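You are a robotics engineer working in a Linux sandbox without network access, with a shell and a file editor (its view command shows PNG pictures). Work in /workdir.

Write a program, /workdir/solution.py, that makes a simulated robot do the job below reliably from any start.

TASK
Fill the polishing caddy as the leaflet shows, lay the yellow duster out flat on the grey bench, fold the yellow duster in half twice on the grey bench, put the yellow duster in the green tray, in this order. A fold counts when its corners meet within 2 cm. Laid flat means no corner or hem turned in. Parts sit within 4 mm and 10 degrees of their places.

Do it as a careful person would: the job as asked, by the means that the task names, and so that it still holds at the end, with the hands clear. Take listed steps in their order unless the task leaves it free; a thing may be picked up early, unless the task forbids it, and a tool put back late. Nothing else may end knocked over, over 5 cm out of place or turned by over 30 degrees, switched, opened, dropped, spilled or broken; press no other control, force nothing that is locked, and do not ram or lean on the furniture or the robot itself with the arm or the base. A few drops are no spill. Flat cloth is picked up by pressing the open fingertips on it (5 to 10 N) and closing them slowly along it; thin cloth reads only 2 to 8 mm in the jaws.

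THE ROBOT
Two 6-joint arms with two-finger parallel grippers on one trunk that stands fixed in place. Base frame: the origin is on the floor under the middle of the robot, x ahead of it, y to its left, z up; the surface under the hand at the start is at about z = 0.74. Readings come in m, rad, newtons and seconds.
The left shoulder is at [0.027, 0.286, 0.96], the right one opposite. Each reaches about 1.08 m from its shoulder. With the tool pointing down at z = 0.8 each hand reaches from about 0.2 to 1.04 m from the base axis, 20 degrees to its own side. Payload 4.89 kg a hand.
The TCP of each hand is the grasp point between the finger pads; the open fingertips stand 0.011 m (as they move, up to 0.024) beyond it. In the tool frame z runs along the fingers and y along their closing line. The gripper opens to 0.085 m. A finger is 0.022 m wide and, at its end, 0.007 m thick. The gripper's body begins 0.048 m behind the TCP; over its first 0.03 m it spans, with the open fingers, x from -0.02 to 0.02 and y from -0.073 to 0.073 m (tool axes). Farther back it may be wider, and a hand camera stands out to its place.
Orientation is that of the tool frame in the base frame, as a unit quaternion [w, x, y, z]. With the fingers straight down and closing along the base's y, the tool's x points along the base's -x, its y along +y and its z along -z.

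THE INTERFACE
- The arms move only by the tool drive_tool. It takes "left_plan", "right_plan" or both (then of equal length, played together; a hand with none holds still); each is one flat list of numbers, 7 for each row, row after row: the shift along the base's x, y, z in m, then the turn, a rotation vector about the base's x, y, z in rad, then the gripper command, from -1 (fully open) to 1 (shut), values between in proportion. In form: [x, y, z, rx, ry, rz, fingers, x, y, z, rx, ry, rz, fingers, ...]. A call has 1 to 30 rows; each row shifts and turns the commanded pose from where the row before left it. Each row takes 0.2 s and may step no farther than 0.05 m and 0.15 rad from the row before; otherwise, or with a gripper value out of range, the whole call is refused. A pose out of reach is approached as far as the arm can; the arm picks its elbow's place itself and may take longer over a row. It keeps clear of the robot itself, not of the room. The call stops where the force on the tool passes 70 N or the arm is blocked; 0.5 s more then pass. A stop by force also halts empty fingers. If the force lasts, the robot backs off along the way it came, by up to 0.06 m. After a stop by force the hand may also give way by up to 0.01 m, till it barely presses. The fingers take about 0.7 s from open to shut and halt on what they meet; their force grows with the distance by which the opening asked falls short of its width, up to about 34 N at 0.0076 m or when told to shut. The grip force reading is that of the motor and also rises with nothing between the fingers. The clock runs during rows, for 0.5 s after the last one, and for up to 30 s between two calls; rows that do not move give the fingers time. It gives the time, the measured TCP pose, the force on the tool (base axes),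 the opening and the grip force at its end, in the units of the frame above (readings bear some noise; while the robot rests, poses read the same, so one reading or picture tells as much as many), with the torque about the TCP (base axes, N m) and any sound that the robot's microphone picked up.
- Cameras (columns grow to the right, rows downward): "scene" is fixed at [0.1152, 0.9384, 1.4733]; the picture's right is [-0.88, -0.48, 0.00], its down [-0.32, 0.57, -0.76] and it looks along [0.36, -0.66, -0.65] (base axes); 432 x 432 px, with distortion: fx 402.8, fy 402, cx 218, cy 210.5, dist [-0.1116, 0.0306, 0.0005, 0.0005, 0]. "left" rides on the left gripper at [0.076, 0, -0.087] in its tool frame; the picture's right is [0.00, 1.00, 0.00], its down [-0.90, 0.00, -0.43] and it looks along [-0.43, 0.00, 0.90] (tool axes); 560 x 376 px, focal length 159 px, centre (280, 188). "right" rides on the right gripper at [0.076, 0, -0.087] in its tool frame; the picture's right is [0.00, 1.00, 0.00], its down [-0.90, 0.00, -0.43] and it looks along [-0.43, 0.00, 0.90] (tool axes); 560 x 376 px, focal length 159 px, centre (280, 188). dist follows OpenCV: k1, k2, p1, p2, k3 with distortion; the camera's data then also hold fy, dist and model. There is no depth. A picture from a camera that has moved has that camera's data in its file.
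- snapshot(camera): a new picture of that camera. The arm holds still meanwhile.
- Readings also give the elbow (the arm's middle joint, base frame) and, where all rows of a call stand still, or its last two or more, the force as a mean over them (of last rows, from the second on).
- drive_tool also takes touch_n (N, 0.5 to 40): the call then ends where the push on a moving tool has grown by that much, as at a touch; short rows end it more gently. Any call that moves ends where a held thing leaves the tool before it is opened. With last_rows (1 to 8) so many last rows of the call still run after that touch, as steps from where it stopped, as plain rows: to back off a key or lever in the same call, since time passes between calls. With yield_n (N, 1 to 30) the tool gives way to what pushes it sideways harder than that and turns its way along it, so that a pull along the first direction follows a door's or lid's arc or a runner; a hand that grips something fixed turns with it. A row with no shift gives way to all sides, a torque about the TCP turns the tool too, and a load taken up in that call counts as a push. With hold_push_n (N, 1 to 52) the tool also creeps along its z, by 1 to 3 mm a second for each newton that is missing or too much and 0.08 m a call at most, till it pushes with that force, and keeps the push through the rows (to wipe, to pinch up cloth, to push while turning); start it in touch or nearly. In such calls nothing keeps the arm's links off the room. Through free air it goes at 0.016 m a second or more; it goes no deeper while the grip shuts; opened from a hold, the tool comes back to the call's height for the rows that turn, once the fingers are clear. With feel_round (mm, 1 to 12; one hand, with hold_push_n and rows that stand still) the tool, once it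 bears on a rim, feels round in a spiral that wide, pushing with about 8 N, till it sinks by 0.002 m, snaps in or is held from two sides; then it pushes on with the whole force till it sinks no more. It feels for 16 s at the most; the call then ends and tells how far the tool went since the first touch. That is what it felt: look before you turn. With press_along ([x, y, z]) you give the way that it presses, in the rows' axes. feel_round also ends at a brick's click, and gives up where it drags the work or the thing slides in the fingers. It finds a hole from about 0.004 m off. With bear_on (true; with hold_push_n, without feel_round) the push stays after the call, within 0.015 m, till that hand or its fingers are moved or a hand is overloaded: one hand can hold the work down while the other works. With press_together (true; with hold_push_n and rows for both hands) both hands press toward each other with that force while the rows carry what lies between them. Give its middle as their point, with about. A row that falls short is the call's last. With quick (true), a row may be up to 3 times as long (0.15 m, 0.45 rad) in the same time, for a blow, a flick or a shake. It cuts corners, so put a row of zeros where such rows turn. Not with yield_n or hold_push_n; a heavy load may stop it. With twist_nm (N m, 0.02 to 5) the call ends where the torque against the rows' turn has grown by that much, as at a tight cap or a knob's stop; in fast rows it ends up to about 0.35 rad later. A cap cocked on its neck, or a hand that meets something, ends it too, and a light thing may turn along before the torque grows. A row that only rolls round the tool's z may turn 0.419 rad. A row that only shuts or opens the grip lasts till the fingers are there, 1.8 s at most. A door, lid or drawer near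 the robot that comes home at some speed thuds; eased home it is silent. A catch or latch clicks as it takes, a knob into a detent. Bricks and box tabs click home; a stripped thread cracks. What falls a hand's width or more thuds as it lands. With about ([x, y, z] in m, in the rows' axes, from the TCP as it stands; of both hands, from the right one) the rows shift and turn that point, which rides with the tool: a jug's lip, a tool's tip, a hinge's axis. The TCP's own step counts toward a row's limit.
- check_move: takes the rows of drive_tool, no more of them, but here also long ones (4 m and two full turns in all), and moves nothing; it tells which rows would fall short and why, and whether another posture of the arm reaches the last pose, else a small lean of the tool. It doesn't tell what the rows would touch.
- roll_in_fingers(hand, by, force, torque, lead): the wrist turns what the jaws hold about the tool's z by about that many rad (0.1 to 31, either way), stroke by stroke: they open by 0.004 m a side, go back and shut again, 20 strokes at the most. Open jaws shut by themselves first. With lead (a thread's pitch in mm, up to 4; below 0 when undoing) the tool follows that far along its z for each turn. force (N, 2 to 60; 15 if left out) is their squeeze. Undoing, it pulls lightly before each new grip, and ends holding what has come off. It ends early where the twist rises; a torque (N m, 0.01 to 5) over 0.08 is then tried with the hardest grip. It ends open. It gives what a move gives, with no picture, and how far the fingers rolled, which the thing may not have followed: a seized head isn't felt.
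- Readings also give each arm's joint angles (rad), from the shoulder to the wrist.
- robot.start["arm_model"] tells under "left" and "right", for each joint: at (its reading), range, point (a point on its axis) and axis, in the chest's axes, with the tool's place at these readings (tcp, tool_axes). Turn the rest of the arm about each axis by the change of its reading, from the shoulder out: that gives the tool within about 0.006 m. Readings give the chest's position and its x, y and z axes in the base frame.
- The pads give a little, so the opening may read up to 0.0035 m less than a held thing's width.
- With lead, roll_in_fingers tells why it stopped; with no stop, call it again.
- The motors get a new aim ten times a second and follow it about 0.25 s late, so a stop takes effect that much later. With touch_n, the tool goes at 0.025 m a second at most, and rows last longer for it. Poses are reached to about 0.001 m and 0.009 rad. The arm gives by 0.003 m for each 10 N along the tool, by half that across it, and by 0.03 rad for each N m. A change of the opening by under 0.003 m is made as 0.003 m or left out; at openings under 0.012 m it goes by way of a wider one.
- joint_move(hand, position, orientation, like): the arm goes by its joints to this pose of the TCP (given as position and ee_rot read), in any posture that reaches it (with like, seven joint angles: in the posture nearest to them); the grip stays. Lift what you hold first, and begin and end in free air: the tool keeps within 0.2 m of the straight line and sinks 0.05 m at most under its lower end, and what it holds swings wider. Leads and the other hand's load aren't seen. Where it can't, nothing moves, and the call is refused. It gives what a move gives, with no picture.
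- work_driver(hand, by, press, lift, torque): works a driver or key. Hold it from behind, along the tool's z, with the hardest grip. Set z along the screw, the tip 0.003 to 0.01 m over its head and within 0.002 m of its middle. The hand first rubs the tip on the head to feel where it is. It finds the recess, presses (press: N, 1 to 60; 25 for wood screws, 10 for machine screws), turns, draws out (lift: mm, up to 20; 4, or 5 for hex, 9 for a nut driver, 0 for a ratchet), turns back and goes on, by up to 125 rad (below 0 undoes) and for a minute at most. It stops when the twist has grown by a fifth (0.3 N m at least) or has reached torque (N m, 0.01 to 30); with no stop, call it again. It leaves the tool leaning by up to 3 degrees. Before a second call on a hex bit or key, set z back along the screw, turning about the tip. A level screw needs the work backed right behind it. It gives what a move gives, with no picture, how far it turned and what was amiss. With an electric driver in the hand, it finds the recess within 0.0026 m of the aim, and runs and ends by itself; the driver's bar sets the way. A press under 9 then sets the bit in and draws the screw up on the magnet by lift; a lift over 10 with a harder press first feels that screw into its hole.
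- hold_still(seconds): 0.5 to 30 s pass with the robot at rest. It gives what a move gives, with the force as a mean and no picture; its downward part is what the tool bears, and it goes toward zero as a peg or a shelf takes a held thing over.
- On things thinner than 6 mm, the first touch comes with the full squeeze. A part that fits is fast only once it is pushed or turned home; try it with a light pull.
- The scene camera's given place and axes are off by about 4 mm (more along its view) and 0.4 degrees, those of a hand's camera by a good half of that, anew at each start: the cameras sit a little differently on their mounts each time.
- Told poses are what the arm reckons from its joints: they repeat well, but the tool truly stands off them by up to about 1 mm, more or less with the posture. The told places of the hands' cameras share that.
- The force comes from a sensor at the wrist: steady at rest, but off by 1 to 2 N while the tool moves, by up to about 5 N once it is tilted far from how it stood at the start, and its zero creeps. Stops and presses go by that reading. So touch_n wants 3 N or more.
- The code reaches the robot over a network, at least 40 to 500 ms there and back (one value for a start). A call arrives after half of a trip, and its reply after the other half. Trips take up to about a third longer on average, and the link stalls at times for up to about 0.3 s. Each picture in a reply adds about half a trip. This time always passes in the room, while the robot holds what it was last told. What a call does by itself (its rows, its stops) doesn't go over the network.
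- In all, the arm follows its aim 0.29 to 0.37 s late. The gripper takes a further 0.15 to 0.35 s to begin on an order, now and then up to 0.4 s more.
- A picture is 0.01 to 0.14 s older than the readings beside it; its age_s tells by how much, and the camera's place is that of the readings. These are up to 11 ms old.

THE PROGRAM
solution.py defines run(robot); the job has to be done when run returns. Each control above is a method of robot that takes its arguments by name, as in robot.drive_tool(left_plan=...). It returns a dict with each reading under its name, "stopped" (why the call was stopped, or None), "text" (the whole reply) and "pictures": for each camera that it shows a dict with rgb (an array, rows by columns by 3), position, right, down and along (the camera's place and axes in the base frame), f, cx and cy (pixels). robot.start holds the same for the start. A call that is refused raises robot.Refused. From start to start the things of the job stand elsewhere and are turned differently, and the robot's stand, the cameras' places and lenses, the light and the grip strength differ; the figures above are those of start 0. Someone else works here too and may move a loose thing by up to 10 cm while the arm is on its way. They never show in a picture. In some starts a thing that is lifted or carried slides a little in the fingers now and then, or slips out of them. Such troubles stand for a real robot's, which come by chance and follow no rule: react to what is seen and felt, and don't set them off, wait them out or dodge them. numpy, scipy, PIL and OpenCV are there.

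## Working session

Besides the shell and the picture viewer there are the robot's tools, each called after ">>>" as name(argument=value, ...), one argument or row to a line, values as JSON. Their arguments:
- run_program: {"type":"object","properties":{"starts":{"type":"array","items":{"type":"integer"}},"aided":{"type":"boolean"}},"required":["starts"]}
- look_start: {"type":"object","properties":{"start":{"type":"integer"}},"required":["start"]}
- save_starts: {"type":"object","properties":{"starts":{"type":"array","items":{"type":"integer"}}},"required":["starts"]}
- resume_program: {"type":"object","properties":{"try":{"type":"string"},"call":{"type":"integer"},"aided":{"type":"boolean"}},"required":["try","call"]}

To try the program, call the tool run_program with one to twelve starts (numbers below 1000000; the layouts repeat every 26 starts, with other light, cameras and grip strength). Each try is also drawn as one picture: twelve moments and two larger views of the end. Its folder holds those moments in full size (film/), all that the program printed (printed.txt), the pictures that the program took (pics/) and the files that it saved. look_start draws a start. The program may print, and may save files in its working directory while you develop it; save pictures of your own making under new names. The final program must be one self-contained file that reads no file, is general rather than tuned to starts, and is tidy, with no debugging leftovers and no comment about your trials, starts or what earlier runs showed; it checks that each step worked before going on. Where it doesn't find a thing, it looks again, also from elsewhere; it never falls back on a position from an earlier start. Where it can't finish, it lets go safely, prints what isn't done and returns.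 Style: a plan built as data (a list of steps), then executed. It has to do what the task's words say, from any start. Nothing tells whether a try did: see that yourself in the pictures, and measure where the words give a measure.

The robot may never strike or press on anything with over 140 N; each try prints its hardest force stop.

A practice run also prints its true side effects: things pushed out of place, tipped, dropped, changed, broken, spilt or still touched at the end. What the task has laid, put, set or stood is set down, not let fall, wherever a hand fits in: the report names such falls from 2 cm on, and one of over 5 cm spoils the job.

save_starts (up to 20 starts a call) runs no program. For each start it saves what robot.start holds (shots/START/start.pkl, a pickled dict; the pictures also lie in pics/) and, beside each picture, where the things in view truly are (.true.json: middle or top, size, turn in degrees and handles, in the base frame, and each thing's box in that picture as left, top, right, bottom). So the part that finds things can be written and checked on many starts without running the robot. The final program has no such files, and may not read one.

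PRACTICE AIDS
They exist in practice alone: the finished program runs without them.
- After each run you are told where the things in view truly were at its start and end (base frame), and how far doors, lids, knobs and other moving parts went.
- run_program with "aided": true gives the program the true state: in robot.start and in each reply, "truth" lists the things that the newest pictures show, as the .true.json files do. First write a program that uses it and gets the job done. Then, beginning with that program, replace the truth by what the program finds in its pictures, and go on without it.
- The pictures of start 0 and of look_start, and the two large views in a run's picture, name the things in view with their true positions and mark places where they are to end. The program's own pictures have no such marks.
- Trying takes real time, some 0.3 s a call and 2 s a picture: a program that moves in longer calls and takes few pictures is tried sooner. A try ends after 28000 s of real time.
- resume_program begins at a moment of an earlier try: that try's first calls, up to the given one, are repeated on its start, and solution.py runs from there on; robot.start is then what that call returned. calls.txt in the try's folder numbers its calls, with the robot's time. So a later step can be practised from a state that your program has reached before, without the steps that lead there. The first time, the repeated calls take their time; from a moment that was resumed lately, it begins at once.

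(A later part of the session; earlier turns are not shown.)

```bash
cd /workdir && wc -l src/* && cat src/p0_core.py
```

```text
  322 src/p0_core.py
  251 src/p1_sight.py
  300 src/p2_caddy.py
  444 src/p3_duster.py
   60 src/p4_plan.py
 1377 total
"""Fills the polishing caddy, then lays the duster flat, folds it twice and puts it in the tray."""
import collections
import copy
import functools
import itertools
import math

import cv2
import numpy as np
from scipy import ndimage, optimize
from scipy.spatial.transform import Rotation

DOWN = np.array([[-1.0, 0, 0], [0, 1, 0], [0, 0, -1]])
UP = np.array([0.0, 0, 1])
FULL_GAP = 0.085
HANDS = ("left", "right")
CAMERA = np.array([0.076, 0, -0.087])
SHOULDERS = {"left": np.array([0.06, 0.42]), "right": np.array([0.06, -0.42])}
CLEAR_ROWS = 203

BENCH_Z = 0.74
BOARD_Z = 0.749
CADDY_Z = 0.773
POCKET_Z = 0.755
BOARD_SIZE = (0.33, 0.28)
CADDY_SIZE = (0.128, 0.232)

# Each paint is one or more boxes of log(red / green), log(green / blue) and log(brightness), the bench being zero.
PAINTS = {
    "bench": [(-0.03, 0.04, -0.02, 0.05, -0.35, 0.2)],
    "board": [(0.1, 0.25, 0.13, 0.36, -0.15, 0.7)],
    "caddy": [(0.27, 0.65, 0.12, 0.6, -1.6, 0.55)],
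    "floor": [(0.05, 0.25, 0.25, 0.7, -1.0, 0.0)],
    "duster": [(0.08, 0.3, 0.5, 2.0, -0.9, 0.9)],
    "duster in shade": [(0.1, 0.42, 0.6, 2.0, -2.2, 0.9)],
    "green": [(-0.7, -0.1, 0.03, 0.45, -1.4, 0.5)],
    "steel": [(-0.02, 0.04, -0.06, 0.0, -0.8, 0.35), (0.0, 0.18, -0.03, 0.25, -0.9, -0.35)],
    "paper": [(0.04, 0.12, 0.14, 0.35, 0.1, 0.7), (0.1, 0.24, 0.22, 0.45, -0.6, 0.1)],
    "cream": [(-0.02, 0.08, 0.0, 0.16, 0.5, 1.2), (0.05, 0.2, 0.1, 0.35, -0.3, 0.5)],
    "red": [(0.65, 2.0, -0.05, 0.3, -0.7, 0.9), (0.3, 0.7, -0.05, 0.08, 0.3, 0.9)],
    "metal": [(-0.03, 0.2, -0.03, 0.25, -1.2, 0.0), (-0.03, 0.06, -0.03, 0.06, 0.0, 1.2)],
    "handle": [(0.3, 0.42, 0.45, 0.65, -0.4, 0.6)],
    "brass": [(0.3, 0.5, 0.8, 2.0, -0.7, 0.5)],
    "bristle": [(0.15, 0.24, 0.11, 0.22, -0.4, 0.05), (0.12, 0.3, 0.12, 0.32, -1.0, -0.4)],
    "orange": [(0.38, 0.75, 0.55, 1.8, -0.4, 0.9)],
    "black": [(-0.05, 0.25, -0.05, 0.2, -2.5, -0.4), (-0.03, 0.1, -0.05, 0.06, -0.4, 0.1)],
    "blue": [(-0.8, -0.1, -0.7, -0.17, -1.3, 0.7)],
    "white": [(-0.06, 0.06, -0.1, 0.1, 0.4, 1.2), (0.0, 0.22, 0.0, 0.36, -0.5, 0.4)],
}


class Trouble(Exception):
    """A step cannot be finished."""


def unit(v):
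    v = np.asarray(v, float)
    return v / max(np.linalg.norm(v), 1e-12)


def turn(axis, angle):
    return Rotation.from_rotvec(unit(axis) * angle).as_matrix()


def at(xy, z):
    return np.array([xy[0], xy[1], z], float)


def heading(angle):
    return np.stack([np.cos(angle), np.sin(angle)], -1)


def bearing(v):
    return math.atan2(v[1], v[0])


def wrap(angle, period=2 * math.pi):
    return (angle + period / 2) % period - period / 2


def upright_to(axis):
    """The shortest turn that takes the vertical to this axis."""
    return turn(np.cross(UP, axis) + [1e-9, 0, 0], math.acos(np.clip(axis[2], -1, 1)))


def tool(yaw=0.0, pitch=0.0):
    """Fingers down, turned by yaw; a positive pitch swings the fingertips away from the camera's side."""
    return turn(UP, yaw) @ turn([0, 1, 0], -pitch) @ DOWN


def yaw_of(axes):
    return wrap(bearing(axes[:, 1]) - math.pi / 2)


def tip_reach(gap):
    """How far the fingertips stand beyond the TCP at this opening."""
    sine = min(gap, FULL_GAP) / 2 / 0.0573 - 0.093
    return 0.011 + 0.0573 * (math.sqrt(1 - sine * sine) - 0.761)


def between(axes, goal, shares):
    """The turns that take the hand these shares of the way to new axes, never swinging round by the back."""
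    swing = yaw_of(goal) - yaw_of(axes)
    tilt = Rotation.from_matrix(turn(UP, -swing) @ goal @ axes.T).as_rotvec()
    return Rotation.from_rotvec(np.outer(shares, UP * swing)) * Rotation.from_rotvec(np.outer(shares, tilt))


def hand_boxes(gap):
    """The hand as boxes in its own axes: the two far corners of each."""
    spans = [(-0.011, 0.011, gap / 2 + 0.013, -0.025, tip_reach(gap)), (-0.015, 0.015, gap / 2 + 0.033, -0.06, -0.024),
             (-0.02, 0.02, 0.072, -0.095, -0.06), (-0.057, 0.04, 0.04, -0.25, -0.08), (0.04, 0.1, 0.025, -0.13, -0.082)]
    return np.array([[(back, -side, high), (front, side, low)] for back, front, side, high, low in spans])


def clearance(place, axes, boxes, points):
    """How near boxes that ride with the hand come to any of the points; negative where they would strike one."""
    local = ((points - place) @ axes)[:, None]
    beyond = np.maximum(boxes[:, 0] - local, local - boxes[:, 1])
    return (np.linalg.norm(beyond.clip(0), axis=-1) + beyond.max(-1).clip(None, 0)).min()


def lowest(place, axes, boxes):
    return place[2] + (boxes * axes[2]).min(1).sum(1).min()


class Grid:
    """A map of a part of the bench: rows run along x, columns along y."""

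    def __init__(self, low, high, cell):
        self.low, self.cell = np.array(low, float), cell
        self.shape = tuple(int(round(n)) + 1 for n in (np.array(high) - self.low) / cell)
        self.xy = self.low + np.moveaxis(np.indices(self.shape), 0, -1) * cell

    def points(self, z):
        return np.dstack([self.xy, np.full(self.shape, z)])

    def place(self, row_column):
        return self.low + np.asarray(row_column) * self.cell

    def index(self, xy):
        return (np.asarray(xy)[..., :2] - self.low) / self.cell


class Box:
    """A level rectangle."""

    def __init__(self, centre, yaw, size):
        self.centre, self.yaw, self.size = np.array(centre[:2], float), yaw, np.array(size, float)
        self.axes = np.array([heading(yaw), heading(yaw + math.pi / 2)])

    def place(self, local):
        return self.centre + np.asarray(local) @ self.axes

    def local(self, points):
        return (np.asarray(points)[..., :2] - self.centre) @ self.axes.T

    def outside(self, points):
        """How far the points lie beyond the edge; negative within."""
        return (np.abs(self.local(points)) - self.size / 2).max(-1)

    def corners(self):
        return self.place(np.array([[1, 1], [-1, 1], [-1, -1], [1, -1]]) * self.size / 2)


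class View:
    """One picture of a hand's camera."""

    def __init__(self, data):
        self.rgb = np.asarray(data["rgb"])
        self.place = np.array(data["position"], float)
        self.axes = np.array([data["right"], data["down"], data["along"]], float)
        self.focal = float(data["f"])
        self.centre = np.array([data["cx"], data["cy"]], float) - 0.5
        self.pixels = np.dstack(np.indices(self.rgb.shape[:2])[::-1])
        self.colour = self.rgb.astype(np.float32) / self.grey().astype(np.float32)
        red, green, blue = np.moveaxis(np.log(self.colour + 0.03), 2, 0)
        self.tone = np.dstack([red - green, green - blue, np.maximum(np.maximum(red, green), blue)])
        self.matches, self.behind = {}, None

    def remounted(self, mount):
        """The same picture with the camera shifted and turned in its own axes."""
        view = copy.copy(self)
        view.place = self.place + mount[:3] @ self.axes
        view.axes = Rotation.from_rotvec(mount[3:]).as_matrix() @ self.axes
        return view

    def grey(self):
        """The colour of the bench in this picture."""
        x = self.on_plane(self.pixels[:CLEAR_ROWS:3, ::3], BENCH_Z)[..., 0]
        seen = self.rgb[:CLEAR_ROWS:3, ::3].astype(float)
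        on_bench = (x > 0.45) & (x < 0.9)
        seen = seen[on_bench] if on_bench.sum() > 300 else seen.reshape(-1, 3)
        grey = np.array([140.0, 138, 132])
        for reach in (0.25, 0.15, 0.08):
            ratio = seen / grey
            near = (np.ptp(ratio, axis=1) < reach * ratio.max(1)) & (ratio.max(1) > 0.4) & (seen.max(1) < 235)
            if near.sum() > 10:
                grey = np.median(seen[near], axis=0)
        return grey

    def match(self, paint):
        """How well each pixel fits a paint, from 0 to 1."""
        if paint not in self.matches:
            fits = []
            for box in np.array(PAINTS[paint], np.float32):
                miss = np.maximum(box[::2] - self.tone, self.tone - box[1::2]).clip(0) / np.float32([0.04, 0.04, 0.12])
                fits.append(np.exp(-0.5 * (miss ** 2).sum(-1)))
            self.matches[paint] = np.max(fits, axis=0)
        return self.matches[paint]

    def project(self, points):
        q = (np.asarray(points, float) - self.place) @ self.axes.T
        return q[..., :2] / np.maximum(q[..., 2:], 1e-4) * self.focal + self.centre

    def rays(self, pixels):
        n = (np.asarray(pixels, float) - self.centre) / self.focal
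        return np.concatenate([n, np.ones_like(n[..., :1])], -1) @ self.axes

    def on_plane(self, pixels, z):
        d = self.rays(pixels)
        return self.place + d * ((z - self.place[2]) / np.minimum(d[..., 2:], -1e-6))

    def sample(self, image, points):
        """The image at a two-dimensional array of points; zero where they are out of sight."""
        px = self.project(points).astype(np.float32)
        return cv2.remap(image, px[..., 0], px[..., 1], cv2.INTER_LINEAR)


class Arms:
    """Moves the hands along paths of poses and keeps the newest readings."""

    def __init__(self, robot):
        self.robot = robot
        self.state = robot.start
        self.asked = {h: 0.0 if self.gap(h) < 0.012 else self.gap(h) for h in HANDS}
        self.mount = {h: np.zeros(6) for h in HANDS}

    def place(self, hand):
        return np.array(self.state[hand + "_position"], float)

    def axes(self, hand):
        w, x, y, z = self.state[hand + "_ee_rot"]
        return Rotation.from_quat([x, y, z, w]).as_matrix()

    def gap(self, hand):
        return self.state[hand + "_finger_gap"]

    def force(self, hand):
        return np.array(self.state[hand + "_wrist_force"], float)

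    def look(self, camera):
        return View(self.robot.snapshot(camera=camera)["pictures"][camera]).remounted(self.mount[camera])

    def rows(self, paths, step=0.048, spin=0.14):
        """Rows that take each hand through its waypoints (place, axes, opening; None keeps it), in step."""
        now = {h: (self.place(h), self.axes(h), self.asked[h]) for h in paths}
        rows = {h: [] for h in paths}
        for waypoints in zip(*paths.values()):
            then = {h: [old if new is None else new for old, new in zip(now[h], (*waypoint, None, None))]
                    for h, waypoint in zip(paths, waypoints)}
            shifts = {h: np.subtract(then[h][0], now[h][0]) for h in paths}
            n = max(1, *(math.ceil(max(np.linalg.norm(shifts[h]) / step,
                                       between(now[h][1], then[h][1], [0.01]).magnitude()[0] * 100 / spin)) for h in paths))
            for h in paths:
                turned = between(now[h][1], then[h][1], np.linspace(0, 1, n + 1))
                grip = float(np.clip(1 - 2 * then[h][2] / FULL_GAP, -1, 1))
                rows[h] += [[*(shifts[h] / n).tolist(), *r, grip] for r in (turned[1:] * turned[:-1].inv()).as_rotvec().tolist()]
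            now = then
        return rows

    def reaches(self, paths):
        rows = self.rows(paths, step=0.25, spin=0.6)
        try:
            reply = self.robot.check_move(**{h + "_plan": sum(r, []) for h, r in rows.items()})
        except self.robot.Refused:
            return False
        return "short" not in reply["text"]

    def follow(self, paths, step=0.048, spin=0.14, **options):
        """Drives the paths; False where the robot stopped on the way."""
        rows = self.rows(paths, step, spin)
        for first in range(0, len(next(iter(rows.values()))), 30):
            part = {h: r[first:first + 30] for h, r in rows.items()}
            try:
                self.state = self.robot.drive_tool(**{h + "_plan": sum(r, []) for h, r in part.items()}, **options)
            except self.robot.Refused as refusal:
                raise Trouble(f"a move was refused: {refusal}") from refusal
            for h, r in part.items():
                self.asked[h] = (1 - r[-1][6]) * FULL_GAP / 2
            if self.state["stopped"]:
                return False
        return True

    def go(self, hand, *waypoints, **options):
        return self.follow({hand: waypoints}, **options)

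    def travel(self, paths, **options):
        """Drives the paths through free air, and has to arrive."""
        if not self.follow(paths, **options):
            raise Trouble(self.state["stopped"])
        for h, path in paths.items():
            places = [waypoint[0] for waypoint in path if waypoint[0] is not None]
            if places and np.linalg.norm(self.place(h) - places[-1]) > 0.012:
                raise Trouble(f"the {h} hand fell short of its aim")

    def move(self, hand, *waypoints, **options):
        self.travel({hand: waypoints}, **options)

    def open(self, *hands, gap):
        for _ in range(3):
            if self.follow({h: [(None, None, gap), (None,)] for h in hands}):
                return

    def rise(self, hand, z):
        if self.place(hand)[2] < z - 0.005:
            self.go(hand, (at(self.place(hand), z),))

    def look_down_on(self, hand, xy, z, yaw=0.0, gap=None):
        """A picture with the camera straight over a spot, and the TCP at this height."""
        axes = tool(yaw)
        self.move(hand, (at(xy[:2] - (axes @ CAMERA)[:2], z), axes, gap))
        return self.look(hand)
```

```bash
cd /workdir && cat src/p4_plan.py && cat dev/mk.sh dev/devlog.py dev/cl2.py dev/run_cloth.py dev/run_caddy.py dev/story.py
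```

```text
Step = collections.namedtuple("Step", "name action recover needs again")
LEAFLET_ORDER = (WOOL, TIN, CREAM, RED, BRUSH, OIL, POLISH)
TRIES = 7


def plan(caddy, duster):
    """The job. Each step checks its own result, and names the step it needs and the one to go back to if it fails."""
    find, check, room, back = "find the caddy", "check the caddy", "make room on the bench", "slide the tray back"
    flat, once, twice = "lay the duster flat", "fold the duster once", "fold the duster a second time"
    even, tray = "even out the folded duster", "put the duster in the tray"
    return [
        Step(find, caddy.find_caddy, caddy.raise_hands, None, find),
        *(Step(f"put the {part.name} in the caddy", functools.partial(caddy.fill, part),
               functools.partial(caddy.let_go, part), find, None) for part in LEAFLET_ORDER),
        Step(check, caddy.check, caddy.raise_hands, find, None),
        Step(room, duster.make_room, duster.let_go, find, room),
        Step(flat, duster.lay_flat, duster.let_go, room, room),
        Step(once, duster.fold_once, duster.let_go, flat, room),
        Step(twice, duster.fold_again, duster.let_go, once, room),
        Step(even, duster.straighten, duster.let_go, twice, room),
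        Step(tray, duster.put_in_tray, duster.let_go, even, room),
        Step(back, duster.return_tray, duster.let_go, find, back),
        Step("check the duster in the tray", duster.check_tray, duster.let_go, tray, room),
        Step("take the hands away", caddy.raise_hands, caddy.raise_hands, None, None),
    ]


def attempt(name, action):
    """Whether an action came to its end; says why if it did not."""
    try:
        action()
    except (Trouble, ValueError, IndexError) as trouble:
        print(f"{name}: {trouble}")
        return False
    return True


def run(robot):
    arms = Arms(robot)
    caddy = CaddyWork(arms)
    steps = plan(caddy, DusterWork(arms, caddy.layout))
    names = [step.name for step in steps]
    done, failures, index = set(), collections.Counter(), 0
    while index < len(steps):
        step = steps[index]
        index += 1
        if step.needs and step.needs not in done:
            continue
        if attempt(step.name, step.action):
            done.add(step.name)
            continue
        attempt("letting go", step.recover)
        failures[step.name] += 1
        if step.again and failures[step.name] < TRIES:
            index = names.index(step.again)
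            done -= set(names[index:])
    undone = [name for name in names if name not in done]
    print("Not done: " + "; ".join(undone) + "." if undone else "The job is done.")
#!/bin/bash
cd /workdir; cat src/p0_core.py src/p1_sight.py src/p2_caddy.py $(ls src/p3_*.py 2>/dev/null) dev/devlog.py dev/cl2.py dev/$1.py > solution.py && python -c "import solution"

# ---------------------------------------------------------------- dev only
import json as _json, time as _time, pickle as _pickle
class Spy:
    """Logs calls, and keeps pictures with their truth."""
    def __init__(s, robot):
        s.r = robot; s.start = robot.start; s.Refused = robot.Refused; s.n = 0; s.t0 = _time.time(); s.last = s.rd = robot.start; s.k = 0
        s.log = open('log.txt', 'w')
    def __getattr__(s, name):
        f = getattr(s.r, name)
        def call(**kw):
            r = f(**kw); s.n += 1
            if name == 'check_move': return r
            s.last = r
            if 'time' in r: s.rd = r
            o = {k: (len(v) // 7 if k.endswith('_plan') else v) for k, v in kw.items()}
            hs = [h for h in ('left', 'right') if h + '_plan' in kw or kw.get('hand') == h]
            line = f"#{s.n} t={r.get('time','')} real={_time.time()-s.t0:.0f} {name} {o} " + ' '.join(f"{h}:p={r[h+'_position']} F={r[h+'_wrist_force']} gap={r[h+'_finger_gap']} gf={r[h+'_grasp_force']}" for h in hs)
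            if r.get('stopped'): line += ' STOP ' + r['stopped'][:110]
            extra = [l for l in r['text'].split('\n') if not l.startswith(('left', 'right', 'chest', 'time', 'taken', 'stopped in'))]
            if extra: line += ' TEXT ' + ' | '.join(extra)[:300]
            if name == 'snapshot':
                s.k += 1
                _pickle.dump({**s.rd, **r}, open(f'snap{s.k:03d}_{kw["camera"]}.pkl', 'wb'))
                line += f' snap{s.k:03d}'
                d = s.thing('yellow duster')
                if d and s.cloth: line += f" open={d['lies_open']} top={d['top_z']} own={d['own_corners']}"
            s.log.write(line + '\n'); s.log.flush()
            return r
        return call
    cloth = True
    def thing(s, name):
        for t in s.last.get('truth') or []:
            if t['name'] == name: return t
    def note(s, *a):
        s.log.write('   ' + ' '.join(str(np.round(x, 4).tolist()) if isinstance(x, (np.ndarray, float)) else str(x) for x in a) + '\n'); s.log.flush()
import os
RUN=int(os.path.basename(os.getcwd())[:3]) if os.path.basename(os.getcwd())[:3].isdigit() else 0
def own(robot): return np.array(robot.thing('yellow duster')['own_corners'])
def resumed(robot):
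    a=Arms.__new__(Arms); a.robot=robot; a.state=robot.hold_still(seconds=0.5); a.asked={h:(0.0 if a.gap(h)<0.012 else a.gap(h)) for h in HANDS}; a.mount={h:np.zeros(6) for h in HANDS}; return a
def must(ok):
    if not ok: raise RuntimeError('stopped')
def spread_of(o): return round(1000*max(np.linalg.norm(p-q) for p in o for q in o))
def mm(x): return (np.array(x)*1000).round().astype(int).tolist()
def pinchV(a,spots,gap,push,rows=2):
    must(a.follow({h:[(at(q,0.82),R,gap),(at(q,0.754+tip_reach(gap)),)] for h,(q,R) in spots.items()}))
    a.follow({h:[(at(q,0.745),)] for h,(q,R) in spots.items()},touch_n=4)
    a.follow({h:[(None,),(None,),(None,)] for h in spots},hold_push_n=push)
    tq=[a.state[h+'_torque'] for h in spots]
    a.follow({h:[(None,)]+[(None,None,gap*(1-(k+1)/rows)) for k in range(rows)]+[(None,)] for h in spots},hold_push_n=push)
    return tq
def traced(robot,obj,names):
    for n in names:
        def w(f,n=n):
            def g(*a,**k):
                robot.note('>',n)
                try: r=f(*a,**k)
                except Trouble as t: robot.note('!!',n,t); raise
                if isinstance(r,Outline):
                    robot.note('<',n,'box',r.box.centre,round(r.box.yaw,3),r.box.size,'share',round(r.share,3),'gaps',mm(np.linalg.norm(r.edge - r.box.corners()[:, None], axis=-1).min(1)),'hem',bool(r.far_hem()))
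                elif n=='find_tray':
                    t=robot.thing('green tray'); robot.note('<',n,r.centre,round(math.degrees(r.yaw),1),'true',t and (t['centre'],(t['yaw']+45)%90-45))
                elif r is not None: robot.note('<',n,r,*([robot.rd[h+'_finger_gap'] for h in HANDS] if n=='pinch' else []))
                return r
            g.__name__=n; return g
        setattr(obj,n,w(getattr(obj,n)))
def brief(robot,tag):
    d=robot.thing('yellow duster')
    if d:
        o=np.array(d['own_corners']); D=sorted(round(1000*np.linalg.norm(o[i]-o[j])) for i in range(4) for j in range(i))
        print(tag,'t',round(robot.rd['time']),D[:2] if D[2]>200 and D[0]<200 else D[-1] if D[-1]<200 else D[:4]); robot.note('=',tag,d['lies_open'],d['top_z'],D,mm(o-o.mean(0)))
TR=['find_tray','slide_tray','outline','outline_in','pinch','let_go','hanging_length','trail','take_tip','spread','uncover_hem','shake_out','is_flat','fold_once','fold_again','scoop','put_in_tray','check_tray']
def run(robot):
    robot=Spy(robot); a=Arms(robot); c=CaddyWork(a); d=DusterWork(a,c.layout)
    traced(robot,d,TR)
    fm=find_mount
    def fm2(*x):
        r=fm(*x); robot.note('mount',r[0],r[1].centre,r[2]); return r
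    globals()['find_mount']=fm2
    robot.cloth=False; c.find_caddy(); robot.cloth=True
    try:
        d.make_room(); d.lay_flat(); brief(robot,'flat')
        for f in (d.fold_once,d.fold_again,d.put_in_tray,d.return_tray):
            try: f()
            except Trouble as t: print('TROUBLE',t); d.let_go()
            brief(robot,getattr(f,'__name__',''))
    except Trouble as t: print('TROUBLE',t)
    robot.note('origin',d.origin)
TN={TIN:'green wax tin',WOOL:'steel wool roll',CREAM:'cream touch-up pot',RED:'red touch-up pot',BRUSH:'round dusting brush',OIL:'orange oil bottle',POLISH:'blue polish bottle'}
def traced(robot,obj,names):
    for n in names:
        def w(f,n=n):
            def g(*a,**k):
                robot.note('>',n,*[x.name if isinstance(x,Part) else (x.part.name,x.centre.round(3).tolist(),x.axis.round(2).tolist(),round(float(x.fit),2)) for x in a if isinstance(x,(Part,Pose))])
                try: r=f(*a,**k)
                except Trouble as t: robot.note('!!',n,t); raise
                if r is not None: robot.note('<',n,(r.centre.round(3).tolist(),round(float(r.fit),2)) if isinstance(r,Pose) else r)
                return r
            return g
        setattr(obj,n,w(getattr(obj,n)))
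def run(robot):
    global find_circle
    robot=Spy(robot); robot.cloth=False; a=Arms(robot); c=CaddyWork(a)
    traced(robot,c,['advance','shift','examine','carrying_height','take','insert','is_seated','let_go'])
    c.find_caddy(); robot.note('mount',a.mount['right'])
    fc=find_circle
    def fc2(*x,**k):
        r=fc(*x,**k); robot.note('circle',r[0],round(r[1],2),'off',r[0]-x[1][:2]); return r
    find_circle=fc2
    for p in (WOOL,TIN,CREAM,RED,BRUSH,OIL,POLISH): c.fill(p)
import sys,re
exec(open('/workdir/dev/t3.py').read())
def story(run):
    out=[];ims=[];last=None;names=[]
    for l in open(run+'/log.txt'):
        l=l.strip()
        m=re.search(r'snap(\d+) ?(open=\S+)?',l)
        if l.startswith('#') and 'snapshot' in l: last=re.search(r' snap(\d+)',l).group(1); op=re.search(r'open=(\S+)',l); op=op and op.group(1)
        if l.startswith('#') and 'STOP' in l and 'as much as was asked' not in l: out.append('[STOP '+l.split('STOP')[1][14:70]+']')
        if l.startswith("< outline_in"): out.append(f'({last}:{op})'); ims.append(last)
        elif l.startswith(('< hanging','< spread')): out.append(l[2:3].upper()+'='+l.split()[-1][:5])
        elif l.startswith('< pinch'): out.append('pinch '+' '.join(x for x in l.split()[2:] if x!='True' and (x=='False' or float(x)<0.02)))
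        elif l.startswith('!!') and not l.startswith(('!! uncover',)): out.append(l)
        elif l.startswith(('> uncover','> shake','> fold','> put','> slide','> let_go')): out.append('|'+l[2:].upper())
    return ' '.join(out),ims
def top(run,k,size=0.56,px=200,origin=None):
    d,v=load(f'{run}/snap{int(k):03d}*'); t=T(d).get('yellow duster')
    c=np.array(t['centre'][:2]) if origin is None else origin
    g=Grid(c-size/2,c+size/2,size/px); im=v.sample(bgr(v),g.points(0.742))
    if t:
        for i,o in enumerate(t['own_corners']):
            p=g.index(o)[::-1].round().astype(int); cv2.circle(im,tuple(p.tolist()),3,[(0,0,255),(255,0,0),(255,0,255),(0,160,0)][i],-1 if o[2]<0.75 else 1)
    return im[::-1,::-1].copy()
if __name__=='__main__':
    ims=[];lab=[]
    for r in sys.argv[2:]:
        for run in sorted(glob.glob('runs/'+r)):
            s,ks=story(run); print(run[5:],s,'\n')
            n=int(sys.argv[1])
            if n:
                ks=ks[:n]; ims+=[top(run,k,0.5,170) for k in ks]+[np.zeros((171,171,3),np.uint8)]*(-len(ks)%9); lab+=[run.split('start')[1]+':'+k.lstrip('0') for k in ks]+['']*(-len(ks)%9)
    if ims: mont(ims,'view/a.png',9,1,lab)
```

```bash
cd /workdir && cat src/p3_duster.py
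```

```text
SIDE = 0.318
CLOTH_Z = 0.742
SHUT_Z = 0.766
DRAG_LEAN = 0.6
TRAY_SIDE = 0.23
TRAY_Z = 0.762
LEFTWARD = {"left": 1, "right": -1}
AHEAD, LEFT = np.eye(2)


def closing_along(way, usual=-0.95):
    """Fingers down and closing along a level direction, turned as near to the usual yaw as that allows."""
    return tool(usual + wrap(bearing(way) - math.pi / 2 - usual, math.pi))


def leaning(axes, way, lean):
    """The same axes with the wrist leaning toward a level direction."""
    return turn(np.cross(UP, at(way, 0)), lean) @ axes


class Outline:
    """The duster as seen from above: its edge, a point every millimetre, and the rectangle round it."""

    def __init__(self, grid, mask):
        contour = max(cv2.findContours(mask, cv2.RETR_EXTERNAL, cv2.CHAIN_APPROX_NONE)[0], key=cv2.contourArea)
        edge = ndimage.gaussian_filter1d(grid.place(contour[:, 0, ::-1]), 1.5, axis=0, mode="wrap")
        run = np.r_[0, np.linalg.norm(np.diff(edge, axis=0), axis=1).cumsum()]
        self.edge = np.array([np.interp(np.arange(0, run[-1], 0.001), run, values) for values in edge.T]).T
        self.share = cv2.contourArea(contour) * grid.cell ** 2 / SIDE ** 2
        inside = ndimage.distance_transform_edt(cv2.drawContours(np.zeros_like(mask), [contour], 0, 1, -1))
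        self.core = grid.place(np.unravel_index(inside.argmax(), inside.shape))
        centre, size, degrees = cv2.minAreaRect(np.float32(self.edge * 1000))
        yaw = wrap(math.radians(degrees), math.pi / 2)
        swapped = round((math.radians(degrees) - yaw) / (math.pi / 2)) % 2
        self.box = Box(np.array(centre) / 1000, yaw, np.array(size[::-1] if swapped else size) / 1000)

    def tip(self, way, reach=40):
        """The point that stands out most in a direction, and the two directions in which the edge leaves it."""
        index = np.argmax(self.edge @ way)
        arms = [unit(self.edge[(index + step) % len(self.edge)] - self.edge[index]) for step in (-reach, reach)]
        return self.edge[index], *sorted(arms, key=lambda arm: arm @ way)

    def far_hem(self):
        """The far corners, if the duster lies well open with a straight hem between them."""
        hem = {h: self.tip(AHEAD + LEFT * LEFTWARD[h])[0] for h in HANDS}
        chord = hem["left"] - hem["right"]
        bulge = ((self.edge - hem["left"]) @ heading(bearing(chord) - math.pi / 2)).max()
        if self.share > 0.57 and 0.24 < np.linalg.norm(chord) < 0.34 and unit(chord)[1] > 0.88 and bulge < 0.022:
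            return hem

    def fits(self, size, short, long, blunt):
        """Whether it is a rectangle of this size, within the given slack for its sides and its corners."""
        gaps = np.linalg.norm(self.edge - self.box.corners()[:, None], axis=-1).min(1)
        excess = self.box.size - size
        return bool(np.all((excess > -np.array(short)) & (excess < long)) and gaps.max() < blunt)


class DusterWork:
    """Lays the duster flat between the board and the tray, folds it and puts it in the tray."""

    def __init__(self, arms, layout):
        self.arms, self.layout = arms, layout
        self.origin = self.tray = self.tray_home = None

    def spot(self, ahead, left):
        """A place on the bench, from the middle of the working space's front edge."""
        return self.origin + (ahead, left)

    def stand_by(self, hand):
        self.arms.rise(hand, 0.95)
        self.arms.move(hand, (at(self.spot(0.05, 0.4 * LEFTWARD[hand]), 1.0), DOWN, FULL_GAP))

    def find_tray(self):
        """The rim of the tray."""
        arms = self.arms
        arms.rise("left", 0.95)
        for aside in (0.6, 0.75, 0.45):
            spot = self.layout.board.centre + (-0.02, aside)
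            for z, reach, yaws in ((1.05, 0.35, np.arange(-45, 45, 3.0)), (1.0, 0.2, np.arange(-45, 45, 0.75))):
                view = arms.look_down_on("left", spot, z, gap=FULL_GAP)
                grid = Grid(spot - reach, spot + reach, reach / 180)
                green = view.sample(view.match("green"), grid.points(TRAY_Z))
                tray, fit = find_box(grid, green, (TRAY_SIDE, TRAY_SIDE), np.radians(yaws))
                spot = tray.centre
                if fit < 0.25:
                    break
            else:
                self.tray = tray
                return tray
        raise Trouble("the tray was not found")

    def slide_tray(self, tray, goal):
        """Slides the tray over the bench by its near wall."""
        arms = self.arms
        wall = (0.0015 - TRAY_SIDE / 2, 0)
        z = TRAY_Z - 0.011 + tip_reach(0)
        arms.move("left", (at(tray.place(wall), 0.9), tool(tray.yaw - math.pi / 2), 0.022), (at(tray.place(wall), z + 0.02),))
        arms.go("left", (at(tray.place(wall), z),), touch_n=4)
        arms.go("left", (None, None, 0.0), (None,))
        held = arms.gap("left") > 0.0008 and arms.place("left")[2] < z + 0.004
        if held:
            steps = [Box(tray.centre + share * (goal.centre - tray.centre), tray.yaw + share * (goal.yaw - tray.yaw), tray.size)
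                     for share in (0.25, 0.5, 0.75, 1)]
            arms.go("left", *[(at(box.place(wall), z), tool(box.yaw - math.pi / 2)) for box in steps], step=0.02, spin=0.08)
        arms.open("left", gap=0.022)
        arms.rise("left", 0.95)
        return held

    def find_space(self):
        """Finds the bench's front edge beside the board, where the working space begins."""
        corners = self.layout.board.corners()
        spot = np.array([corners[:, 0].min(), corners[:, 1].max() + 0.185])
        view = self.arms.look_down_on("left", spot, 1.0, gap=FULL_GAP)
        grid = Grid(spot - (0.14, 0.17), spot + (0.1, 0.17), 0.001)
        beyond = view.sample(view.match("floor") - view.match("bench"), grid.points(BENCH_Z)).mean(1).cumsum()
        if beyond.max() < 5:
            raise Trouble("the bench's edge was not found")
        self.origin = np.array([grid.xy[beyond.argmax(), 0, 0], spot[1]])

    def make_room(self):
        """Slides the tray aside where the working space is too narrow for the flat duster."""
        self.arms.rise("right", 0.95)
        self.arms.move("right", (PARKED["right"], DOWN, FULL_GAP))
        self.find_space()
        for _ in range(5):
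            tray = self.find_tray()
            if tray.corners()[:, 1].min() > self.origin[1] + 0.21:
                return
            if self.slide_tray(tray, Box(self.spot(0.15, 0.24 + TRAY_SIDE / 2), 0, tray.size)):
                self.tray_home = self.tray_home or tray
        raise Trouble("there is no room for the duster")

    def return_tray(self):
        for _ in range(5):
            if self.tray_home is None:
                return
            tray = self.find_tray()
            if np.linalg.norm(tray.corners() - self.tray_home.corners(), axis=1).max() < 0.015:
                self.tray_home = None
            else:
                self.slide_tray(tray, self.tray_home)
        raise Trouble("the tray is not back in its place")

    def outline_in(self, view, low, high):
        grid = Grid(np.maximum(low, self.spot(0.002, -9)), high, 0.001)
        mask = np.uint8(view.sample(view.match("duster"), grid.points(CLOTH_Z)) > 0.5)
        return Outline(grid, mask) if mask.sum() > 2000 else None

    def outline(self, hand="left", places=((0.135, 0, 1.03), (0.17, 0.3, 1.1), (0.17, -0.2, 1.1))):
        """The duster from above, looked for from each place in turn."""
        self.arms.rise(hand, 0.95)
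        for ahead, left, z in places:
            view = self.arms.look_down_on(hand, self.spot(ahead, left), z, gap=FULL_GAP)
            shape = self.outline_in(view, self.spot(0, left - 0.42), self.spot(ahead + 0.24, left + 0.42))
            if shape and (abs(shape.core[1] - view.place[1]) < 0.22 or len(places) == 1):
                return shape
        raise Trouble("the duster was not found")

    def pinch(self, spots, gap):
        """Presses the open fingertips on the cloth and shuts them along it; spots hold a place and axes for each hand."""
        arms = self.arms
        arms.travel({h: [(at(xy, 0.88), axes, gap), (at(xy, 0.756 + tip_reach(gap)),)] for h, (xy, axes) in spots.items()})
        arms.follow({h: [(at(xy, BENCH_Z + 0.005),)] for h, (xy, _) in spots.items()}, touch_n=4)
        closing = [(None, None, opening) for opening in np.linspace(gap, 0, math.ceil(gap / 0.015) + 1)]
        arms.follow({h: [(None,), (None,), *closing, (None,)] for h in spots}, hold_push_n=7)
        return self.tighten(*spots)

    def tighten(self, *hands):
        """Lifts the shut fingers a little; those that halted on the loose cloth with little force are shut anew."""
        arms = self.arms
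        eased = {h: 0.004 * (arms.state[h + "_grasp_force"] < 16) for h in hands}
        arms.follow({h: [(arms.place(h) + 0.003 * UP,), (arms.place(h) + 0.005 * UP, None, eased[h]),
                         (arms.place(h) + 0.003 * UP, None, 0.0), (None,), (None,), (arms.place(h) + 0.014 * UP,), (None,)]
                     for h in hands})
        return self.holds(*hands)

    def holds(self, *hands):
        return all(self.arms.asked[h] == 0 and self.arms.gap(h) > 0.0012 for h in hands)

    def carry(self, paths):
        self.arms.travel(paths, step=0.03)
        if not self.holds(*paths):
            raise Trouble("the duster slipped out of the fingers")

    def release(self, *hands, gap=0.04):
        """Opens the fingers and draws them straight back."""
        arms = self.arms
        arms.open(*hands, gap=gap)
        back = {h: arms.place(h) - 0.04 * arms.axes(h)[:, 2] for h in hands}
        arms.follow({h: [(back[h],), (at(back[h], 0.9), tool(yaw_of(arms.axes(h))))] for h in hands}, step=0.03)

    def let_go(self):
        """Lays the duster down well within the bench if a hand still has it, and raises both hands."""
        arms = self.arms
        holding = [h for h in HANDS if self.holds(h)]
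        for hand in HANDS:
            if hand not in holding:
                arms.open(hand, gap=0.04)
                self.stand_by(hand)
        if holding:
            middle = np.mean([arms.place(h)[:2] for h in holding], axis=0)
            spots = ((middle, 0.98), (self.spot(0.22, 0), 1.05), (self.spot(0.2, 0), 0.9), (self.spot(0.13, 0), 0.79))
            arms.follow({h: [(at(arms.place(h)[:2] - middle + xy, z),) for xy, z in spots] for h in holding}, step=0.03)
            self.release(*holding)
        for hand in holding[::-1]:
            self.stand_by(hand)

    def hanging_length(self, yaw):
        """Turns the left hand, and gives how far the duster then seems to hang from it in the right hand's picture."""
        self.carry({"left": [(None, tool(yaw))] + [(None,)] * 3})
        view = self.arms.look("right")
        aside, depth = np.meshgrid(np.arange(-0.14, 0.14, 0.002), np.arange(0.1, 0.5, 0.002))
        points = self.arms.place("left") + np.dstack([aside, 0 * aside, -depth])
        yellow = view.sample(view.match("duster in shade"), points) > 0.8
        labels, count = ndimage.label(yellow)
        if not count:
            raise Trouble("the duster does not hang from the hand")
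        return depth[labels == np.bincount(labels[yellow]).argmax()].max() - tip_reach(0)

    def trail(self):
        """Draws the duster out to the left from the left hand, its lowest corner turned to the rear so that it lies free."""
        arms, start = self.arms, self.spot(0.15, -0.1)
        self.carry({"left": [(at(arms.place("left"), 1.05),), (at(start, 1.24),)]})
        arms.move("right", (at(start, 1.02) + (-0.06, -0.3, 0), tool(math.pi / 2, 1.1)))
        seeming, yaw = max((self.hanging_length(yaw), yaw) for yaw in np.linspace(-2.5, 2.5, 5))
        length = seeming - 0.02
        run = np.clip(length - 0.05, 0.05, 0.2)
        profile = ((0, 0.06), (0, 0.025), (0, 0.025), (0.1, -0.03), (0.1 + run, -0.03 - 0.9 * run))
        self.carry({"left": [(at(start + LEFT * left, SHUT_Z + length + rise), tool(yaw)) for left, rise in profile]})
        return length

    def make_way(self, hand, spot):
        """Leans a hand that waits with its corner away from a spot nearby."""
        arms = self.arms
        tips = arms.place(hand) + arms.axes(hand)[:, 2] * tip_reach(0)
        away = tips[:2] - spot
        if np.linalg.norm(away) < 0.11:
            raise Trouble("the corner lies too near the other hand")
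        if np.linalg.norm(away) < 0.18:
            axes = leaning(tool(yaw_of(arms.axes(hand))), away, 0.6)
            self.carry({hand: [(tips + 0.006 * UP - axes[:, 2] * tip_reach(0), axes)]})

    def take_tip(self, hand, way=None):
        """Pinches the corner that trails farthest in a direction, or else the one that stands out most."""
        for gap, inset in ((0.04, 0.006), (0.05, 0.012), (0.065, 0.016)):
            shape = self.outline(hand, [(0.135, -0.14, 0.98)]) if hand == "right" else self.outline()
            if way is None:
                level = (shape.edge[:, 0] > self.origin[0] + 0.03) & (np.abs(self.tray.outside(shape.edge) - 0.02) > 0.04)
                way = unit(max([shape.core + 0.001 * AHEAD, *shape.edge[level]] - shape.core, key=np.linalg.norm))
            tip, along, across = shape.tip(way)
            inward = unit(across - along * (across @ along))
            width = (gap / 2 + inset) * math.tan(min(math.acos(np.clip(along @ across, -1, 1)), 1.3))
            spot = tip + along * (gap / 2 + inset) + inward * min(0.008 + inset, width / 2)
            self.make_way("left" if hand == "right" else "right", spot)
            if self.pinch({hand: (spot, closing_along(along, -0.95 * LEFTWARD[hand]))}, gap):
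                return
            self.release(hand)
        raise Trouble("the corner could not be pinched")

    def spread(self, end, depth=None):
        """Lifts the duster in both hands, draws it taut and lays it on the bench toward the robot."""
        arms = self.arms
        yaws = {h: math.pi / 2 * (1 if h == "right" and yaw_of(arms.axes(h)) > -0.8 else -1) for h in HANDS}

        def abreast(span, *steps):
            splay = np.interp(span, (0.11, 0.2), (0.55, 0.2))
            return {h: [(at(self.spot(ahead, 0) + heading(angle) * LEFTWARD[h] * span / 2, z),
                         leaning(leaning(tool(yaws[h]), heading(angle) * LEFTWARD[h], splay), -AHEAD, 1.3 * max(ahead, 0)))
                        for ahead, z, angle in steps] for h in HANDS}

        apart, level = arms.place("left") - arms.place("right"), math.pi / 2
        self.carry(abreast(np.linalg.norm(apart) - 0.008, (0.16, 0.93, bearing(apart)),
                           (0.18, 1.0, (bearing(apart) + level) / 2), (0.2, 1.09, level)))
        arms.follow(abreast(0.43, (0.2, 1.09, level)), touch_n=3.5)
        span = np.linalg.norm(arms.place("left") - arms.place("right")) - 0.008
        top = SHUT_Z + 0.015 + (depth or min(0.305, SIDE ** 2 / (span + 0.05) - 0.01))
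        profile = ((0.2, 1.09), (0.31, 1.09), (0.31, top), (0.31, top), (0.21, top - 0.055),
                   (end, max(0.775, top - 0.265 + end)), (end, 0.775))
        self.carry(abreast(span, *((ahead, z, level) for ahead, z in profile)))
        return span

    def uncover_hem(self):
        """Passes the duster from corner to corner until it lies with a whole hem free."""
        self.take_tip("left")
        for _ in range(4):
            if self.trail() < 0.25:
                self.release("left")
                self.stand_by("right")
                self.take_tip("left", -LEFT)
                continue
            self.take_tip("right", -LEFT)
            for _ in range(3):
                self.spread(0.035)
                self.release("left")
                if self.outline().far_hem():
                    self.release("right")
                    self.stand_by("right")
                    return
                self.take_tip("left", AHEAD - 0.25 * LEFT)
            self.release("right")
            self.stand_by("right")
        raise Trouble("no hem came free")

    def hem_spots(self, hem, inward, sideways):
        """A spot inside each corner of the far hem, and the direction from that hem into the cloth."""
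        along = unit(hem["left"] - hem["right"])
        into = np.array([-along[1], along[0]])
        return {h: hem[h] + into * inward - along * LEFTWARD[h] * sideways for h in HANDS}, into

    def shake_out(self, hem):
        """Lays the duster down by its far corners, which then unfold over the bench's edge, and wipes it back up."""
        arms = self.arms
        spots, into = self.hem_spots(hem, 0.028, 0.014)
        if not self.pinch({h: (spots[h], closing_along(into, -math.pi / 2)) for h in HANDS}, 0.045):
            raise Trouble("the corners could not be pinched")
        self.spread(-0.03, SIDE - 0.048)
        self.release(*HANDS, gap=0.045)
        self.stand_by("right")
        hem = self.outline().far_hem()
        if hem:
            spots, _ = self.hem_spots(hem, 0.022, 0.03)
            span = np.linalg.norm(spots["left"] - spots["right"])
            arms.travel({h: [(at(spots[h], 0.88), DOWN, 0.03), (at(spots[h], 0.772),)] for h in HANDS})
            arms.follow({h: [(at(spots[h], 0.755),)] for h in HANDS}, touch_n=3)
            ends = {h: at(self.spot(SIDE - 0.01, LEFTWARD[h] * span / 2), arms.place(h)[2]) for h in HANDS}
            arms.follow({h: [(None,), (None,), (ends[h],)] for h in HANDS}, step=0.015, hold_push_n=4)
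            self.release(*HANDS, gap=0.03)
            self.stand_by("right")

    def is_sharp(self, corner, inward):
        """Whether a corner of the square shows from close above as a sharp one."""
        view = self.arms.look_down_on("left", corner, 0.88, -math.pi / 2, FULL_GAP)
        near = self.outline_in(view, corner - 0.07, corner + 0.07)
        return bool(near) and np.dot(*near.tip(-inward, 15)[1:]) > -0.4

    def press_corner(self, corner, inward):
        """Strokes a curled corner outward with the shut fingers and presses it down."""
        arms, z = self.arms, BENCH_Z + 0.007 + tip_reach(0)
        arms.move("left", (at(corner + 0.055 * inward, 0.88), DOWN, 0.0), (at(corner + 0.055 * inward, z),))
        arms.go("left", (at(corner + 0.014 * inward, z),), step=0.015)
        arms.go("left", (at(corner + 0.014 * inward, z - 0.012),), touch_n=4)
        arms.rise("left", 0.88)

    def smooth_corners(self, box):
        """Presses down the corners that are not sharp; True if all four then are."""
        for corner in box.corners():
            inward = unit(box.centre - corner)
            if not self.is_sharp(corner, inward):
                self.press_corner(corner, inward)
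                if not self.is_sharp(corner, inward):
                    return False
        return True

    def lay_flat(self):
        """Works on the duster until it shows as a whole square with sharp corners."""
        for _ in range(8):
            shape = self.outline()
            if shape.fits(SIDE, 0.01, 0.012, 0.028):
                smooth = self.smooth_corners(shape.box)
                shape = self.outline()
                if smooth and shape.fits(SIDE, 0.01, 0.012, 0.016):
                    return
            if shape.far_hem():
                self.shake_out(shape.far_hem())
            else:
                self.uncover_hem()
        raise Trouble("the duster does not lie flat")

    def fold(self, spots, across, gap, starts, way):
        """Pinches a ridge, lifts it till both halves hang together, and draws them down on the bench at a low slope."""
        axes = closing_along(across)
        if not self.pinch({h: (xy, axes) for h, xy in spots.items()}, gap):
            raise Trouble("the duster could not be pinched")
        touch = CLOTH_Z + SIDE / 2 + 0.02 - 0.27 * gap
        hover = (0, touch + 0.018, 0.2)
        profile = [hover] * 4 + [(0.05, touch - 0.024, 0.2), (0.12, touch - 0.034, 0.3), (0.22, 0.785, DRAG_LEAN),
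                                 (0.245, 0.773, DRAG_LEAN)]
        self.carry({h: [(at(xy, 0.86),), (at((xy + starts[h]) / 2, touch + 0.02),)]
                    + [(at(starts[h] + way * run, z), leaning(closing_along(way), way, lean)) for run, z, lean in profile]
                    for h, xy in spots.items()})
        self.release(*spots, gap=0.022)
        self.stand_by("right")
        return self.outline()

    def fold_once(self):
        box = self.outline().box
        half = box.size[1] / 2 - 0.014
        spots = {h: box.place((0, LEFTWARD[h] * half)) for h in HANDS}
        starts = {h: self.spot(0.305, LEFTWARD[h] * (half - 0.002)) for h in HANDS}
        if not self.fold(spots, box.axes[0], 0.045, starts, -AHEAD).fits((SIDE / 2, SIDE), 0.008, (0.009, 0.012), 0.014):
            raise Trouble("the first fold is not even")

    def fold_again(self):
        box = self.outline().box
        spots, starts = {"left": box.place((0.005, -0.003))}, {"left": self.spot(0.14, -0.165)}
        if not self.fold(spots, box.axes[1], FULL_GAP, starts, LEFT).fits(SIDE / 2, 0.012, 0.02, 0.022):
            raise Trouble("the second fold is not even")

    def scoop(self, gap=0.045):
        """Slides the lower finger of the leaning left hand under the last fold and grips it; gives the way it faces."""
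        arms = self.arms
        for _ in range(3):
            box = self.outline().box
            axes = leaning(closing_along(box.axes[1]), box.axes[1], DRAG_LEAN)
            toe = axes[:, 2] * tip_reach(gap) - axes[:, 1] * np.sign(axes[2, 1]) * (gap / 2 + 0.007)
            before, under = (box.place((0.005, box.size[1] / 2 + beyond)) for beyond in (0.012, -0.016))
            arms.move("left", (at(before, 0.85) - toe, axes, gap), (at(before, BENCH_Z + 0.01) - toe,))
            arms.go("left", (at(before, BENCH_Z - 0.01) - toe,), touch_n=3)
            arms.go("left", (at(under - toe[:2], arms.place("left")[2] + 0.0005),), step=0.012)
            arms.go("left", (None, None, 0.0), (None,))
            if self.tighten("left"):
                return box.axes[1]
            self.release("left")
        raise Trouble("the folded duster could not be gripped")

    def straighten(self):
        """Draws the folded duster a little way by its fold, which takes the slack out of its lowest layer."""
        way = self.scoop()
        place = self.arms.place("left")
        self.carry({"left": [(place + at(0.012 * way, 0.01),), (place + at(0.03 * way, -0.012),)]})
        self.release("left", gap=0.022)
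        if not self.outline().fits(SIDE / 2, 0.008, 0.011, 0.016):
            raise Trouble("the corners do not meet")

    def put_in_tray(self):
        """Draws the folded duster over the rim into the tray, so low that its layers stay on each other."""
        tray = self.find_tray()
        self.scoop()
        axes = leaning(closing_along(tray.axes[1]), tray.axes[1], DRAG_LEAN)
        profile = ((-0.115, 0.825), (-0.02, 0.81), (0.04, 0.785), (0.073, 0.777))
        self.carry({"left": [(at(self.arms.place("left"), 0.81),)]
                    + [(at(tray.place((0.008, run)), z), axes) for run, z in profile]})
        self.release("left", gap=0.022)
        self.check_tray()

    def check_tray(self):
        tray = self.find_tray()
        shape = self.outline_in(self.arms.look("left"), tray.centre - 0.25, tray.centre + 0.25)
        if not shape or tray.outside(shape.edge).max() > 0:
            raise Trouble("the duster is not in the tray")
        if not shape.fits(SIDE / 2, 0.008, 0.019, 0.02):
            raise Trouble("the duster has not stayed folded")
```

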